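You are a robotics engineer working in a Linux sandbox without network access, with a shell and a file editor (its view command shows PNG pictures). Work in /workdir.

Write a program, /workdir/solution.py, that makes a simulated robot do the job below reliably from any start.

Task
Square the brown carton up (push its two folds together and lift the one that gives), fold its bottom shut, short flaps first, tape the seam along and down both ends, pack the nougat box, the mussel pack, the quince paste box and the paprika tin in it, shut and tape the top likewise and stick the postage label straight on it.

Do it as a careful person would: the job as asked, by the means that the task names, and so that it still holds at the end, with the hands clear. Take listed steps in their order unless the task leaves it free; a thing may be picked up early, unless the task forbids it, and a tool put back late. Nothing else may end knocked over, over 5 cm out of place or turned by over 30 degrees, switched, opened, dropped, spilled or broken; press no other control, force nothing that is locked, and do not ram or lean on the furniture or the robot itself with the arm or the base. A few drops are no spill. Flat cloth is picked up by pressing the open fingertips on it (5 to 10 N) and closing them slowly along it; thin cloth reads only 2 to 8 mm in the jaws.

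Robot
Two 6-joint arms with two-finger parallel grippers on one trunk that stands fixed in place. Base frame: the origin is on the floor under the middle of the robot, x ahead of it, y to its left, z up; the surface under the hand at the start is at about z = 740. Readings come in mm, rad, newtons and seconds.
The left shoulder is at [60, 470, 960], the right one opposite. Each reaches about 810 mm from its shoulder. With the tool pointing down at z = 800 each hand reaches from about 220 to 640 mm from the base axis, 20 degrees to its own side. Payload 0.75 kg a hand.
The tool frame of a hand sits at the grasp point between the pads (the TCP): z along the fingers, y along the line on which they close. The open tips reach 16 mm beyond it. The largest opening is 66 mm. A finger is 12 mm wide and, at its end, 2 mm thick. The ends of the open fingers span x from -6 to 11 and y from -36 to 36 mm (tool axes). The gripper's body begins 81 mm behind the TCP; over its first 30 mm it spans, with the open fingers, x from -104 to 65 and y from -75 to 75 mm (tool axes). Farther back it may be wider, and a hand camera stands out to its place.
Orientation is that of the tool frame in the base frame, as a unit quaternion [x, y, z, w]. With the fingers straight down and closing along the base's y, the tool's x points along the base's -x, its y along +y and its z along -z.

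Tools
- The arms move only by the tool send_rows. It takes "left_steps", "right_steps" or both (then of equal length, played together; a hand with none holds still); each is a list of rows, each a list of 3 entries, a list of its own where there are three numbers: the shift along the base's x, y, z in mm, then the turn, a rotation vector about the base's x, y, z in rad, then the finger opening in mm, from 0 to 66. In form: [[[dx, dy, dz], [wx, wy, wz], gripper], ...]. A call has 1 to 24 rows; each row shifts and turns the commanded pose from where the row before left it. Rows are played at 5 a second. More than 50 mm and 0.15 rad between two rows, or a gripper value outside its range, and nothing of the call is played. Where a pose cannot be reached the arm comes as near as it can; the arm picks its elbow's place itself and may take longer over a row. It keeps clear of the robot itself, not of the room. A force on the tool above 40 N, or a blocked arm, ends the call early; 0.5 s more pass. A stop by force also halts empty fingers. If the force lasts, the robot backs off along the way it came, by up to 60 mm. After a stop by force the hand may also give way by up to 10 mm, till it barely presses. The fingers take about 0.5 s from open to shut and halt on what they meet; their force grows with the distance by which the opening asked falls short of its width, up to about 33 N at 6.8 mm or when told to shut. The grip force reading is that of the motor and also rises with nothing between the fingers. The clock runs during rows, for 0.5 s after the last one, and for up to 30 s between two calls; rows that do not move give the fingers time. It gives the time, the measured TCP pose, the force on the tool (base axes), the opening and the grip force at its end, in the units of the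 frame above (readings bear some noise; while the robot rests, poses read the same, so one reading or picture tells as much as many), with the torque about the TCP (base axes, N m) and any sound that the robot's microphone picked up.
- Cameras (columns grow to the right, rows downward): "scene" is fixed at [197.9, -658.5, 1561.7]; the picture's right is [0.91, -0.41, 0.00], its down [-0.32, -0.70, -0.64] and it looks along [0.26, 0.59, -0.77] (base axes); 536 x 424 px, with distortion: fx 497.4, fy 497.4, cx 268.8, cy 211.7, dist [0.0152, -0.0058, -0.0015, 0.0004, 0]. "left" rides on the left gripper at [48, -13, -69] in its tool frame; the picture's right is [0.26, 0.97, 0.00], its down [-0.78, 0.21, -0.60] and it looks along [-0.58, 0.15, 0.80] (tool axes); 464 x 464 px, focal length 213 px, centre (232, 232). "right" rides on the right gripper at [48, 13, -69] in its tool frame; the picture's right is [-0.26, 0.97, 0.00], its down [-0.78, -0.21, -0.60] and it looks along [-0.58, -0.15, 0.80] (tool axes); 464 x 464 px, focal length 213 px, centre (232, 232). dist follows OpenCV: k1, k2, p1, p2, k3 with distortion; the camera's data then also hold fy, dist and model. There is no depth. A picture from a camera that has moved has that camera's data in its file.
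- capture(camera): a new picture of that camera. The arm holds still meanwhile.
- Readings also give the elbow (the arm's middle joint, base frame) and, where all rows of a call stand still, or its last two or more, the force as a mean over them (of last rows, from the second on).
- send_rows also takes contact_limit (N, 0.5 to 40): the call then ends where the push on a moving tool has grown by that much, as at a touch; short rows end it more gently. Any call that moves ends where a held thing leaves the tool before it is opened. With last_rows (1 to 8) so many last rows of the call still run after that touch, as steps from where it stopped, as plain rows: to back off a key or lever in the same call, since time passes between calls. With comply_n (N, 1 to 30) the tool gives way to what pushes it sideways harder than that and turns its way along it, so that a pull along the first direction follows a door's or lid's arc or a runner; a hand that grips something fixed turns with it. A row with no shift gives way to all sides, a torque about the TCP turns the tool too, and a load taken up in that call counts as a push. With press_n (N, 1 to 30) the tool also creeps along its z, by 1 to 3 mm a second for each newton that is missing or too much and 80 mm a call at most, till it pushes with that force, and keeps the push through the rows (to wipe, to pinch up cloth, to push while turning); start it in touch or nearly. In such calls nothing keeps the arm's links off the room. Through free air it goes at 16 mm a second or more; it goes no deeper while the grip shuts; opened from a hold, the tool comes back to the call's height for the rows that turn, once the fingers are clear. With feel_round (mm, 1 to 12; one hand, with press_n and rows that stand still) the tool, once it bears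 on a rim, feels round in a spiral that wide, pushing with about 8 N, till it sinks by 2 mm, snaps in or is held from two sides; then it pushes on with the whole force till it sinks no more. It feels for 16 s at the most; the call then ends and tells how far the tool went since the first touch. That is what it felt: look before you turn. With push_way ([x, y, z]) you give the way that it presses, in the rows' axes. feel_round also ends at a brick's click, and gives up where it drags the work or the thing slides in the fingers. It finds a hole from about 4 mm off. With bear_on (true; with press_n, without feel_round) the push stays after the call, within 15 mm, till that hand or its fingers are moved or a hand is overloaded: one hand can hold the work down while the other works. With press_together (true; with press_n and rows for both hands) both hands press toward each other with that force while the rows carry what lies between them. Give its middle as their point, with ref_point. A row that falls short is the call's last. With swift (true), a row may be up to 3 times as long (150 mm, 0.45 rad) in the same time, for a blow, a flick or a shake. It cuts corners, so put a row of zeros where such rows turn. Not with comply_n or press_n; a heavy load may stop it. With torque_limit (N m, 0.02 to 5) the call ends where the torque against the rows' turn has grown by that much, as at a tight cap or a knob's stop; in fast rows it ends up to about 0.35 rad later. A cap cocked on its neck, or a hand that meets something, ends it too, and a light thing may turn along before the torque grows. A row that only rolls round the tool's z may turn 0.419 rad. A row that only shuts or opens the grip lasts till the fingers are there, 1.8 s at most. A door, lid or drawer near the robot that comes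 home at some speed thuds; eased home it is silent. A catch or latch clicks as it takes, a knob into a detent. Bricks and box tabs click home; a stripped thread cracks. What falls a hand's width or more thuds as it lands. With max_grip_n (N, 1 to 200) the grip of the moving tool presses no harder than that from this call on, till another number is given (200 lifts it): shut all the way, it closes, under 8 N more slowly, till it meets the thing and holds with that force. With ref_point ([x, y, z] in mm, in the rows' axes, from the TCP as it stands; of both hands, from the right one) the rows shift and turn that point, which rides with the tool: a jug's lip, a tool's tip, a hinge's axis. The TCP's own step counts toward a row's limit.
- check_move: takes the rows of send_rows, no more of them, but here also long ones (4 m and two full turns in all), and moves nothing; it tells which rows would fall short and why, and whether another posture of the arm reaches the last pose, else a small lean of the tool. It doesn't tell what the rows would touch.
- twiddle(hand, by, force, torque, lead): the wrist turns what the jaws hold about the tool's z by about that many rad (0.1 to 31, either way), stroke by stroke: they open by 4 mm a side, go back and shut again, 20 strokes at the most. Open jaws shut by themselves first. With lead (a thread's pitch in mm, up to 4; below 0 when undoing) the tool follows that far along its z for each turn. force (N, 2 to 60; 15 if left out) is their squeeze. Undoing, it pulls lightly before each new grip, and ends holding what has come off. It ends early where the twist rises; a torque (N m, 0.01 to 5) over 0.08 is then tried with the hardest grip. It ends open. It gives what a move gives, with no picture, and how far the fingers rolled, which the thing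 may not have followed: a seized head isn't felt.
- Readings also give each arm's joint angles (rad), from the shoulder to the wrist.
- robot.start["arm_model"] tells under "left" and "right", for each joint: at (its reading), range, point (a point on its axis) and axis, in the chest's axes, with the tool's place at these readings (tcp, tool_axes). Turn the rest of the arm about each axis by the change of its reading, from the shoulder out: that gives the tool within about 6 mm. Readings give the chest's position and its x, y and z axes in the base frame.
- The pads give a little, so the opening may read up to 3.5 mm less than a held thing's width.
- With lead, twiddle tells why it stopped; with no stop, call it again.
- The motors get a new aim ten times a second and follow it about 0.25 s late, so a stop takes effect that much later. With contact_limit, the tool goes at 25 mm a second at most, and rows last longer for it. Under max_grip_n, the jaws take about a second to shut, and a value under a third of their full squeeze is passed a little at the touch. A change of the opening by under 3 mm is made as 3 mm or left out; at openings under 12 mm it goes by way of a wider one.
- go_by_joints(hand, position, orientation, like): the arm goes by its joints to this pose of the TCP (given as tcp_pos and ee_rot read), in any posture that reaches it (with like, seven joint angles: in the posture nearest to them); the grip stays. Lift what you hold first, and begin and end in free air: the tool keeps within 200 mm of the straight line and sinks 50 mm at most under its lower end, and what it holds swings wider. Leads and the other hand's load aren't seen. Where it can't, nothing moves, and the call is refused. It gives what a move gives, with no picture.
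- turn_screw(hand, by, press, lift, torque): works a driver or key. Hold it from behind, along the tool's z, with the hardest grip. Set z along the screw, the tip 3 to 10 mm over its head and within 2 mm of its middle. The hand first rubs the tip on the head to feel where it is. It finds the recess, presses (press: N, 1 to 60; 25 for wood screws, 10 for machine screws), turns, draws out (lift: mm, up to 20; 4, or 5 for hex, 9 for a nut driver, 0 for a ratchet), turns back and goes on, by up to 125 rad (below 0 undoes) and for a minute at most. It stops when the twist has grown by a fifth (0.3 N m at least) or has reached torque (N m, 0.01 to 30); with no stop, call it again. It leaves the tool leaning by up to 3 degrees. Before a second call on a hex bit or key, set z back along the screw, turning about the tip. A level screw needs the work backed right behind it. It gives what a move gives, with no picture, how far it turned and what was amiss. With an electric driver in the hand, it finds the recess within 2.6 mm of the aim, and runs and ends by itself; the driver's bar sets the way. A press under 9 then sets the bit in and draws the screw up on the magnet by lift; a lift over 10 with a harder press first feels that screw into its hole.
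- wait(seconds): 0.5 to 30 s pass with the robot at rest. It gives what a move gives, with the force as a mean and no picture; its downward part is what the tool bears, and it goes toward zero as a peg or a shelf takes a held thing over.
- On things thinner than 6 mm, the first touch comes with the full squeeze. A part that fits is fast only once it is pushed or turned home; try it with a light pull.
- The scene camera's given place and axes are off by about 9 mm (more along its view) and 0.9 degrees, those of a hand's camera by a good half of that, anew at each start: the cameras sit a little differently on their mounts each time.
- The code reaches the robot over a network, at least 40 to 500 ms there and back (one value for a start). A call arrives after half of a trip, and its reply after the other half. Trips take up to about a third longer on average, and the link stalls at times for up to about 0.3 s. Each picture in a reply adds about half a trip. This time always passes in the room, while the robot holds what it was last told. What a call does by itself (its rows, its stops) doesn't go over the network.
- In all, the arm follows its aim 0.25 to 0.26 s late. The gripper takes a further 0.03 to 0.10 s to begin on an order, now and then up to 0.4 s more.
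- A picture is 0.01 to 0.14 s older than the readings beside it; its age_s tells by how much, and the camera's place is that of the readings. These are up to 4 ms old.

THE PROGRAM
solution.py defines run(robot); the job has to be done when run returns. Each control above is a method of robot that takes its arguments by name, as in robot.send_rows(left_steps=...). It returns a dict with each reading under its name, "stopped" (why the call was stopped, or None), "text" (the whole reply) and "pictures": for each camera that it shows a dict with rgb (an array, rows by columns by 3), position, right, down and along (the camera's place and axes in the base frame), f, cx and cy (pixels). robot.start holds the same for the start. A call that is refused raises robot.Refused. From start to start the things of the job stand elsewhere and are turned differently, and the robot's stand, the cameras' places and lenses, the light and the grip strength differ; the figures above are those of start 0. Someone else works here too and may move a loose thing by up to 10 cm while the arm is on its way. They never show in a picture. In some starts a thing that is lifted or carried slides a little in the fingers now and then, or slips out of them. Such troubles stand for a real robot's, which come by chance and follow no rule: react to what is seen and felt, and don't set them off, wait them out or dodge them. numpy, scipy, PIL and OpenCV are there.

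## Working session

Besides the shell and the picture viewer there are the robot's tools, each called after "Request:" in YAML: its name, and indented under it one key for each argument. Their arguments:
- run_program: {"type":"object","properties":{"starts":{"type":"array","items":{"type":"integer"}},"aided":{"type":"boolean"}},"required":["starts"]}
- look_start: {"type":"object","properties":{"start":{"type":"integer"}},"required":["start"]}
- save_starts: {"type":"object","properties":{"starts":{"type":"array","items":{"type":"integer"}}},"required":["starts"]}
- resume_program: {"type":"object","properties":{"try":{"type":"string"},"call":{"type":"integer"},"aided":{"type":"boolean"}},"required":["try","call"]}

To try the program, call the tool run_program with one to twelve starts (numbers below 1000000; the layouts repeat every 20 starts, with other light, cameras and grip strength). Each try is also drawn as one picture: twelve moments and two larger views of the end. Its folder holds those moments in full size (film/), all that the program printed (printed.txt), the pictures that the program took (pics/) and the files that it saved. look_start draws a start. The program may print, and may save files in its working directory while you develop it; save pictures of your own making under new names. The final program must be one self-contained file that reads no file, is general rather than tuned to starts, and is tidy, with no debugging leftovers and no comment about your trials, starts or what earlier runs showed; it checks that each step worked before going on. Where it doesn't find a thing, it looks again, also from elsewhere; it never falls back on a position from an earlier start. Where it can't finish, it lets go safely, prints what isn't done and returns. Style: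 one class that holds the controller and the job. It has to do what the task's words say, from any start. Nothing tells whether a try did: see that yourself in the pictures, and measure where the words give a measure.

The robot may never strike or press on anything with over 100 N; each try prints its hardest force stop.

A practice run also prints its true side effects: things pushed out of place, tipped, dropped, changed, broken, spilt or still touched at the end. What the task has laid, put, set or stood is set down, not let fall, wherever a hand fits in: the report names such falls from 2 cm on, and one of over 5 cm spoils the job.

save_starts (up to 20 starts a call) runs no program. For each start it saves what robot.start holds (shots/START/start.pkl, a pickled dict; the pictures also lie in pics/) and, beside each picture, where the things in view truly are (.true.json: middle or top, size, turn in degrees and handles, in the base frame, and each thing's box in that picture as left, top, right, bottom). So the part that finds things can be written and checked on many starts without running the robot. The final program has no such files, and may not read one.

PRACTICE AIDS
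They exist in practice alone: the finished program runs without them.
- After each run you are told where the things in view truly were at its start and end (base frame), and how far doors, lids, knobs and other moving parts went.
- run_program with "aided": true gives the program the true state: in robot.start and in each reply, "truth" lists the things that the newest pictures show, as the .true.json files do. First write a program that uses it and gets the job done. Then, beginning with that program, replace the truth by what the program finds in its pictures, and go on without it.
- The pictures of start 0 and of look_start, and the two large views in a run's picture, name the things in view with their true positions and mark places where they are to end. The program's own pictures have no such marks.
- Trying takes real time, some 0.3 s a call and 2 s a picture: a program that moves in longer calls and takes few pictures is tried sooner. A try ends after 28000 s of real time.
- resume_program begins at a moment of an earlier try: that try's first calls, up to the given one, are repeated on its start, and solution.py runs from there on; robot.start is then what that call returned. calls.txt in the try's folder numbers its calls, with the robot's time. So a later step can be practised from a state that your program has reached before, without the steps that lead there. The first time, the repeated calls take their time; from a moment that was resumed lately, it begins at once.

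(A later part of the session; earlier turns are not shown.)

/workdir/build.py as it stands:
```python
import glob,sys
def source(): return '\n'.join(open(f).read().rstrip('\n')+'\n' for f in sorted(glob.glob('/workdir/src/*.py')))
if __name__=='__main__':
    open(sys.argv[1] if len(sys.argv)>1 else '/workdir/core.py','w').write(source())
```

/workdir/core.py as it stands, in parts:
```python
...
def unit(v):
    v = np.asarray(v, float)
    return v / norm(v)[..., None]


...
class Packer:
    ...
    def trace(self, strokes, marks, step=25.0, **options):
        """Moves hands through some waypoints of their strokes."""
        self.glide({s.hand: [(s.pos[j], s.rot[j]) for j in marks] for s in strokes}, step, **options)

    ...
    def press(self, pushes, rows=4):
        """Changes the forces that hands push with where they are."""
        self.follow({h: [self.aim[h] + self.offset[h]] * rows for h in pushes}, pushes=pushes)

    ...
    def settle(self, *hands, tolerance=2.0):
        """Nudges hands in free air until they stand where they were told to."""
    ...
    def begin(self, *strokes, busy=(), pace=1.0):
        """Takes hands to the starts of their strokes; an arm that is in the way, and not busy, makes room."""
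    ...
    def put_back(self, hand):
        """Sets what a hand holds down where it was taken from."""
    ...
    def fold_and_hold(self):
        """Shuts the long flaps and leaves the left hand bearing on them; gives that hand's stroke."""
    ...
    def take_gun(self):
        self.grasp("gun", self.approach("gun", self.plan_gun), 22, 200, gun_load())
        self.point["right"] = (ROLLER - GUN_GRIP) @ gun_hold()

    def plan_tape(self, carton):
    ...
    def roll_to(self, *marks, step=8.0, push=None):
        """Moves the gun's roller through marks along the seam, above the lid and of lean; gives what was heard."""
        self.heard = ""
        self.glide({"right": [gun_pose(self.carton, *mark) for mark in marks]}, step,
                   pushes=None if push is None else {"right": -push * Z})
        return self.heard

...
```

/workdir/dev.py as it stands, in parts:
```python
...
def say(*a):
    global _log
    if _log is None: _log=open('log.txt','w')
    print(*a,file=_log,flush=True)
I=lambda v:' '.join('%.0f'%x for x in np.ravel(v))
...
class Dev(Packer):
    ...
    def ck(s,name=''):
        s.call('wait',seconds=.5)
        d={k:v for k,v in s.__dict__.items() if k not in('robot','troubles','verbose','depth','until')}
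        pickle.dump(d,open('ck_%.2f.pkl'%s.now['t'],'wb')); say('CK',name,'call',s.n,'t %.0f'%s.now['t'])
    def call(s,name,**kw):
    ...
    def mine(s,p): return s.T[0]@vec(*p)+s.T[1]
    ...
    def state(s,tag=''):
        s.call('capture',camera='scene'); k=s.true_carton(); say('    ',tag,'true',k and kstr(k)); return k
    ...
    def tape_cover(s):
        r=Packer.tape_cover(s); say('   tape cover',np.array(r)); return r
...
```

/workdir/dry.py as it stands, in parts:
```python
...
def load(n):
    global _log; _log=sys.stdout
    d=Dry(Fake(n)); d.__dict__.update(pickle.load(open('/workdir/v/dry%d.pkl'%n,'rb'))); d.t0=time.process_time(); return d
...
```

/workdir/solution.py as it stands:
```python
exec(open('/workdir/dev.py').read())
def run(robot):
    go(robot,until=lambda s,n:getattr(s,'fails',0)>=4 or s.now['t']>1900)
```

View /workdir/v/a.png

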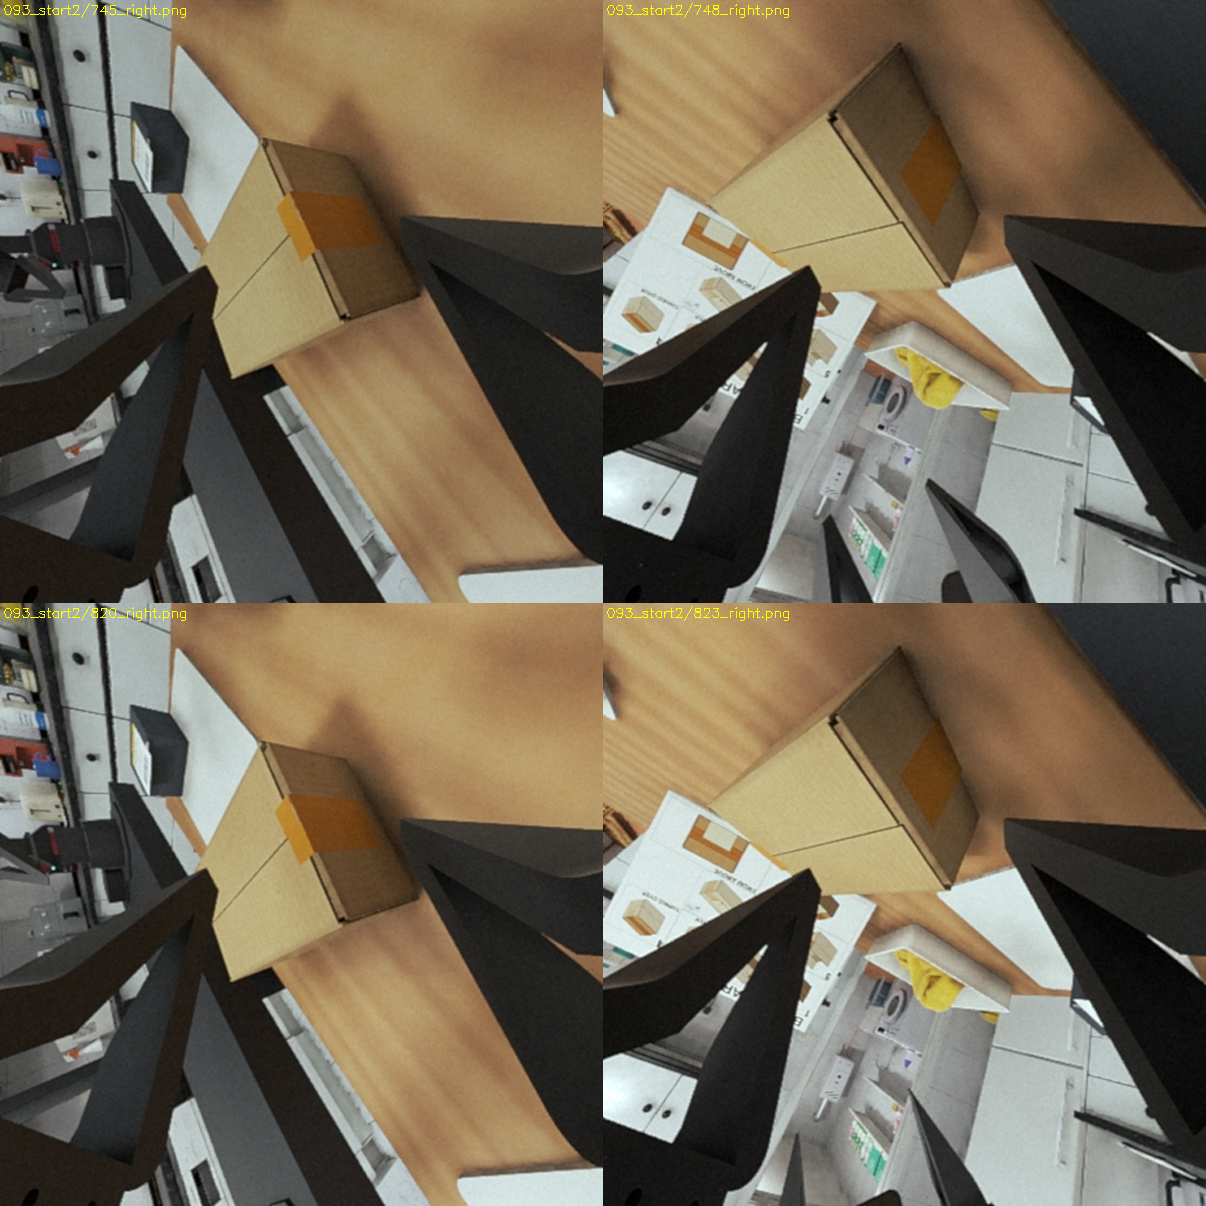

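```bash
cd /workdir; python3 - <<'E'
import pickle,glob
exec(open('dev.py').read())
d=pickle.load(open(sorted(glob.glob('runs/093_start2/ck_*'))[-1],'rb'))
print(d['truth']['red tape gun'])
print([k for k in d['truth']])
E
sed -n '/CK seal  call 700/,/tape cover/p' runs/093_start2/log.txt | cut -c1-150 | grep "lay_tape\|grasp\|put_back"; grep -h "lay_tape\|meet_wall" runs/090_start6/log.txt | cut -c1-120 | sed -n '1p;10,22p'
```

```text
{'name': 'red tape gun', 'centre': [432.0, -505.0, 777.0], 'size': [307.0, 125.0, 58.0], 'yaw': -4.0, 'tilt': 0, 'foot_top_z': [748.0, 806.0], 'handles': [[337.0, -516.0, 777.0]]}
['nougat box', 'brown carton inside', 'mussel pack', 'quince paste box', 'paprika tin', 'postage label', 'brown carton left wall', 'brown carton left bottom flap', 'brown carton front bottom flap', 'brown carton left top flap', 'parcel board', 'brown carton front top flap', 'red tape gun', 'label feeder', 'tape gun board', 'brown carton back wall', 'brown carton', 'brown carton back bottom flap', 'yellow t-shirt', 'washing basin', 'brown carton back top flap', 'carton leaflet', 'brown carton right bottom flap', 'brown carton right wall', 'brown carton right top flap']
    [725] grasp:1458 r 381 -520 769 e 1 1 -0 F -2 1 9 gap 59.8 
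    [726] grasp:1462 r 381 -521 769 e 2 -0 -1 F -6 1 3 gap 22.0 
    [727] grasp:1469 r 376 -519 784 e -4 1 -6 F 4 -1 -18 gap 22.0 
    [728] grasp:1470 r 376 -520 882 e -4 1 -7 F 9 -1 -16 gap 21.8 
    [731] lay_tape:1993 r 545 -201 971 e -3 -1 -8 F 2 -2 0 gap 21.8 
    [734] lay_tape:1995 r 514 -188 978 e 8 -7 -2 F 19 3 -6 gap 22.0 rip
    [735] lay_tape:1996 r 501 -181 1056 e 3 -5 -4 F 16 5 0 gap 21.8 rip, snap, rip
    [736] lay_tape:1997 r 500 -183 1034 e 3 -6 -13 F 5 -1 3 gap 22.0 rip
    [737] lay_tape:1998 r 402 -134 1048 e -0 -3 1 F 8 5 7 gap 25.0 rip
    [738] lay_tape:2000 l 337 -115 854 e -2 1 -1 F -5 7 6 gap 0.0 
    [739] lay_tape:2001 l 370 -52 854 e 1 1 -1 F 0 -1 4 gap 0.0 
    [740] lay_tape:2002 l 371 -52 853 e 2 2 -2 F 9 -8 22 gap 0.0 
    [741] lay_tape:2003 r 181 -29 978 e -2 -2 -9 F 2 -9 0 gap 23.0 snap
    [742] lay_tape:2004 r 161 -19 976 e -1 -1 -5 F 3 -11 0 gap 22.5 
    [743] lay_tape:2005 r 144 -11 963 e -1 -2 -6 F -1 2 1 gap 21.5 
    [744] lay_tape:2006 r 163 -20 964 e -8 2 -5 F -8 13 -7 gap 23.0 
    [745] lay_tape:2007 r 213 -42 970 e -14 7 3 F -10 14 -0 gap 23.0 
    [746] lay_tape:2008 r 177 -27 959 e -2 -2 -6 F 2 -10 -4 gap 22.0 
    [747] lay_tape:2009 r 165 -25 1064 e -3 -0 -10 F 1 3 -10 gap 22.0 
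    [748] lay_tape:2010 l 371 -51 854 e 2 2 -1 F -8 7 6 gap 0.0 
    [749] lay_tape:2011 l 382 -27 914 e 1 2 -1 F 10 -11 -4 gap 0.0 
    [753] put_back:1486 r 378 -519 786 e -2 1 -3 F -6 -0 3 gap 21.5 
    [756] put_back:1488 r 382 -519 768 e 2 1 2 F -5 1 10 gap 21.5 
    [758] put_back:1491 r 369 -521 867 e -0 -0 -2 F 6 -4 -9 gap 59.5 
    [606] lay_tape:1938 r 546 -224 972 e -1 -2 -7 F 1 -2 0 gap 21.7
    [617] lay_tape:1943 r 399 -160 1049 e -2 -2 3 F 9 4 8 gap 21.7
    [618] lay_tape:1944 l 334 -141 851 e -2 1 -4 F -3 5 5 gap 0.0
    [619] lay_tape:1945 l 365 -75 854 e 2 2 -1 F 2 -1 4 gap 0.0
    [620] lay_tape:1946 l 365 -74 852 e 2 3 -3 F 1 -0 15 gap 0.0
    [621] lay_tape:1947 r 163 -56 976 e -0 -1 -5 F 4 -9 2 gap 22.0
    [622] lay_tape:1948 r 159 -56 982 e -1 -2 -6 F 1 0 -11 gap 22.0
    [623] lay_tape:1949 r 136 -46 952 e -0 -2 -5 F -2 1 1 gap 21.7
    [624] meet_wall:1929 r 143 -49 952 e -0 -2 -6 F -3 10 -8 gap 21.7
    [625] meet_wall:1929 r 145 -50 952 e -2 -2 -6 F -5 10 -8 gap 21.7
    [626] meet_wall:1929 r 147 -51 953 e -3 -1 -5 F -7 11 -7 gap 21.7
    [627] meet_wall:1929 r 149 -51 954 e -5 0 -4 F -8 12 -6 gap 22.0
    [628] meet_wall:1931 r 152 -52 954 e -5 1 -4 F -8 12 -7 gap 22.0
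    [629] lay_tape:1952 r 152 -52 911 e -5 1 -4 F -7 4 2 gap 22.0
```

```bash
cd /workdir; cat > x_tape.py <<'E'
exec(open('/workdir/dev.py').read())
def probe(d,*marks,pic=True,**k):
    v=d.verbose; d.verbose=False
    h=d.roll_to(*marks,**k); top,ahead,left=lid(d.carton); F=np.column_stack([ahead,left,Z])
    enc=(d.tip('right')-top)@F; line='%-16s enc %s F %s gap %.1f'%(I(marks[-1]),I(enc),I(vec(*d.now['right_force'])@F),d.gap('right'))
    if pic:
        r=d.call('capture',camera='scene'); t={x['name']:x for x in r['truth']}.get('red tape gun')
        if t:
            top2,a2,l2=lid(d.k0); F2=np.column_stack([a2,l2,Z]); c=(d.mine(t['centre'])-top2)@F2; w=unit(c-(d.mine(t['handles'][0])-top2)@F2)
            side=unit(np.cross(w,-Y)); side=side*np.sign(np.cross(w,side)@-Y); x=np.cos(.185)*w-np.sin(.185)*side; y=np.sin(.185)*w+np.cos(.185)*side
            line+=' | true %s lean %.0f side %.1f'%(I(c+141.5*x-50.5*y),np.degrees(np.arctan2(x[0],-x[2])),np.degrees(np.arcsin(w[1])))
    say('  ',line,h); d.verbose=v; return h
def run(robot):
    d=Dev(robot); d.verbose=False
    try:
        hold=d.fold_and_hold(); d.take_gun(); d.k0=d.state(); e=HALF_LONG; P=lambda *m,**k:probe(d,*m,**k)
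        d.begin(d.plan_tape(d.carton),busy=('left',)); d.roll_to((e+30,-56,0),step=20); d.settle('right'); d.hold=hold; d.ck('gun'); say('edge',e)
        say('A: as before')
        P((e+20,-56,0)); P((e-15,-56,0),step=4)
        for m in [(e-15,-38,0),(e-15,-20,0),(e-15,-2,0),(e,2,0),(e+14,6,0),(e+12,20,2),(e,26,4),(e-8,22,5)]: P(m)
        P((e-8,9,5),step=4,push=6); P((e-30,9,8)); P((e-55,9,12)); P((30,9,15))
        P((30,50,15),push=0); P((30,120,15),step=20); P((e+35,60,0),step=25,pic=False); d.roll_to((e+30,-56,0),step=20); d.settle('right')
        say('B: over the corner')
        P((e-15,-56,0),step=4)
        for m in [(e-15,-20,0),(e-15,-2,0),(e-15,8,0),(e-15,16,2),(e-18,24,4),(e-28,24,6)]: P(m)
        P((e-30,9,8),step=4,push=6); P((e-55,9,12)); P((30,9,15))
        d.press({"left": np.zeros(3)}, 2); d.trace([hold], [15, 16, 17], 12); d.press({"left": -ANCHOR * Z}, 3)
        for m in [(-10,9,28),(-40,9,42),(18-e,9,56)]: P(m,step=12,push=5)
        P((-e,9,58),step=5,push=1); P((-e-9,9,58),step=5,push=0); P((-e-18,9,58),step=5); P((-e-18,-3,58),step=5); P((-e-4,-3,58),step=4); P((10-e,-3,58),step=4)
        for m in [(10-e,-20,58),(10-e,-36,58),(10-e,-52,58),(10-e,-52,50),(10-e,-52,43),(10-e,-52,35),(10-e,-52,28),(-e-35,-50,38),(-e-40,0,38),(-e-45,60,38)]: P(m)
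        d.press({"left": np.zeros(3)}, 2); d.trace([hold], [18]); d.put_back('right'); d.tape_cover()
    except Exception: say(traceback.format_exc())
E
echo "exec(open('/workdir/x_tape.py').read())" > solution.py
```

```text
(no output)
```

Request:
resume_program:
  try: "093_start2"
  call: 624
  aided: true

```text
start 2: the program ran to its end; ended at 1138 s after 0 calls; force stops 0; side effects: pc paprika on the floor; pc paprika was dropped, not set down; picture: runs/094_start2/film.png
truly, at the start (base frame, mm): brown carton middle [450.0, -105.0, 742.0], turned -74.0 degrees; nougat box middle [337.0, 97.0, 759.0], turned -7.0 degrees; brown carton inside top [410.0, -117.0, 816.0], turned -74.0 degrees; mussel pack middle [335.0, 184.0, 762.0], turned -12.0 degrees; quince paste box middle [474.0, 263.0, 766.0], turned -13.0 degrees; paprika tin middle [456.0, 145.0, 781.0], turned -3.0 degrees; postage label middle [353.0, 297.0, 823.0], turned -9.0 degrees; label feeder middle [357.0, 323.0, 785.0], turned -9.0 degrees; parcel board middle [391.0, 215.0, 744.0], turned -9.0 degrees; brown carton left bottom flap middle [363.0, -96.0, 748.0], turned to 0.0 degrees (shut 90.0, open 0.0); brown carton front bottom flap middle [369.0, -128.0, 742.0], turned to 0.0 degrees (shut 90.0, open 0.0); brown carton left wall middle [441.0, -74.0, 748.0], turned to 2.0 degrees (shut 90.0, open 0.0); brown carton left top flap middle [519.0, -51.0, 748.0], turned to 0.0 degrees (shut 90.0, open 0.0); brown carton back bottom flap middle [409.0, -268.0, 751.0], turned to 0.0 degrees (shut 90.0, open 0.0); brown carton front top flap middle [532.0, -81.0, 742.0], turned to 0.0 degrees (shut 90.0, open 0.0); brown carton back wall middle [490.0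, -244.0, 751.0], turned to 178.0 degrees (shut 90.0, open 0.0)
truly, at the end (base frame, mm): brown carton middle [392.0, -316.0, 790.0], turned 170.0 degrees; nougat box middle [343.0, -235.0, 758.0], turned -98.0 degrees; brown carton inside top [405.0, -243.0, 748.0], turned 170.0 degrees; mussel pack middle [465.0, -251.0, 761.0], turned -98.0 degrees; quince paste box middle [408.0, -211.0, 762.0], turned -9.0 degrees; paprika tin middle [-2.0, -867.0, 24.0], turned 167.0 degrees; postage label middle [353.0, 297.0, 823.0], turned -9.0 degrees; brown carton back top flap middle [416.0, -141.0, 862.0], turned to -48.7 degrees (shut 90.0, open 0.0); brown carton right top flap middle [296.0, -224.0, 871.0], turned to -1.2 degrees (shut 90.0, open 0.0); brown carton back wall middle [411.0, -168.0, 790.0], turned to 92.5 degrees (shut 90.0, open 0.0); brown carton right wall middle [296.0, -224.0, 790.0], turned to 87.5 degrees (shut 90.0, open 0.0); brown carton front top flap middle [386.0, -349.0, 854.0], turned to -63.8 degrees (shut 90.0, open 0.0); red tape gun middle [432.0, -505.0, 777.0], turned -4.0 degrees; tape gun board middle [426.0, -520.0, 744.0], turned -94.0 degrees; brown carton left top flap middle [507.0, -260.0, 871.0], turned to -0.0 degrees (shut 90.0, open 0.0); brown carton back bottom flap middle [405.0, -205.0, 742.0], turned to 90.2 degrees (shut 90.0, open 0.0)
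truly, parts that move: brown carton left bottom flap turns from 90 (shut) to 0 (open) degrees: 0 at the start, 0 to 89.9 on the way, 89.9 at the end; brown carton front bottom flap turns from 90 (shut) to 0 (open) degrees: 0 at the start, 0 to 90.3 on the way, 90.2 at the end; brown carton left wall turns from 90 (shut) to 0 (open) degrees: 2 at the start, 2 to 87.5 on the way, 87.5 at the end; brown carton left top flap turns from 90 (shut) to 0 (open) degrees: 0 at the start, 0 to 0 on the way, -0 at the end; brown carton back bottom flap turns from 90 (shut) to 0 (open) degrees: 0 at the start, 0 to 90.3 on the way, 90.2 at the end; brown carton front top flap turns from 90 (shut) to 0 (open) degrees: 0 at the start, -118.6 to 0 on the way, -63.8 at the end; brown carton back wall turns from 90 (shut) to 0 (open) degrees: 178 at the start, 92.5 to 178 on the way, 92.5 at the end; brown carton right top flap turns from 90 (shut) to 0 (open) degrees: -0 at the start, -1.6 to -0 on the way, -1.2 at the end
NO CHECKPOINT
```

```bash
cd /workdir; cat runs/094_start2/log.txt | cut -c1-150
```

```text
cat: runs/094_start2/log.txt: No such file or directory
```

```bash
cd /workdir; ls; wc -l src/*.py
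```

```text
__pycache__
build.py
ck1.py
ck2.py
core.py
crop.py
dev.py
dry.py
dryall.sh
e1.py
ed.py
fl.py
fl2.py
fl3.py
ft.py
fv.py
last.sh
lg.sh
mkmap.py
mont.py
old
pics
q.py
runs
shots
solution.py
src
start0
sv.py
t5.py
t6.py
t7.py
t8.py
t9.py
topview.py
tv.py
v
vt.py
x_tape.py
    59 src/00_head.py
   172 src/10_math.py
   115 src/12_vision.py
   127 src/14_match.py
   189 src/15_carton.py
    67 src/16_shapes.py
    80 src/17_fit.py
   360 src/20_motion.py
   246 src/30_eyes.py
   111 src/35_handling.py
   131 src/40_places.py
   192 src/50_square.py
   272 src/60_shut.py
   177 src/70_pack.py
    73 src/80_label.py
    27 src/90_job.py
  2398 total
```

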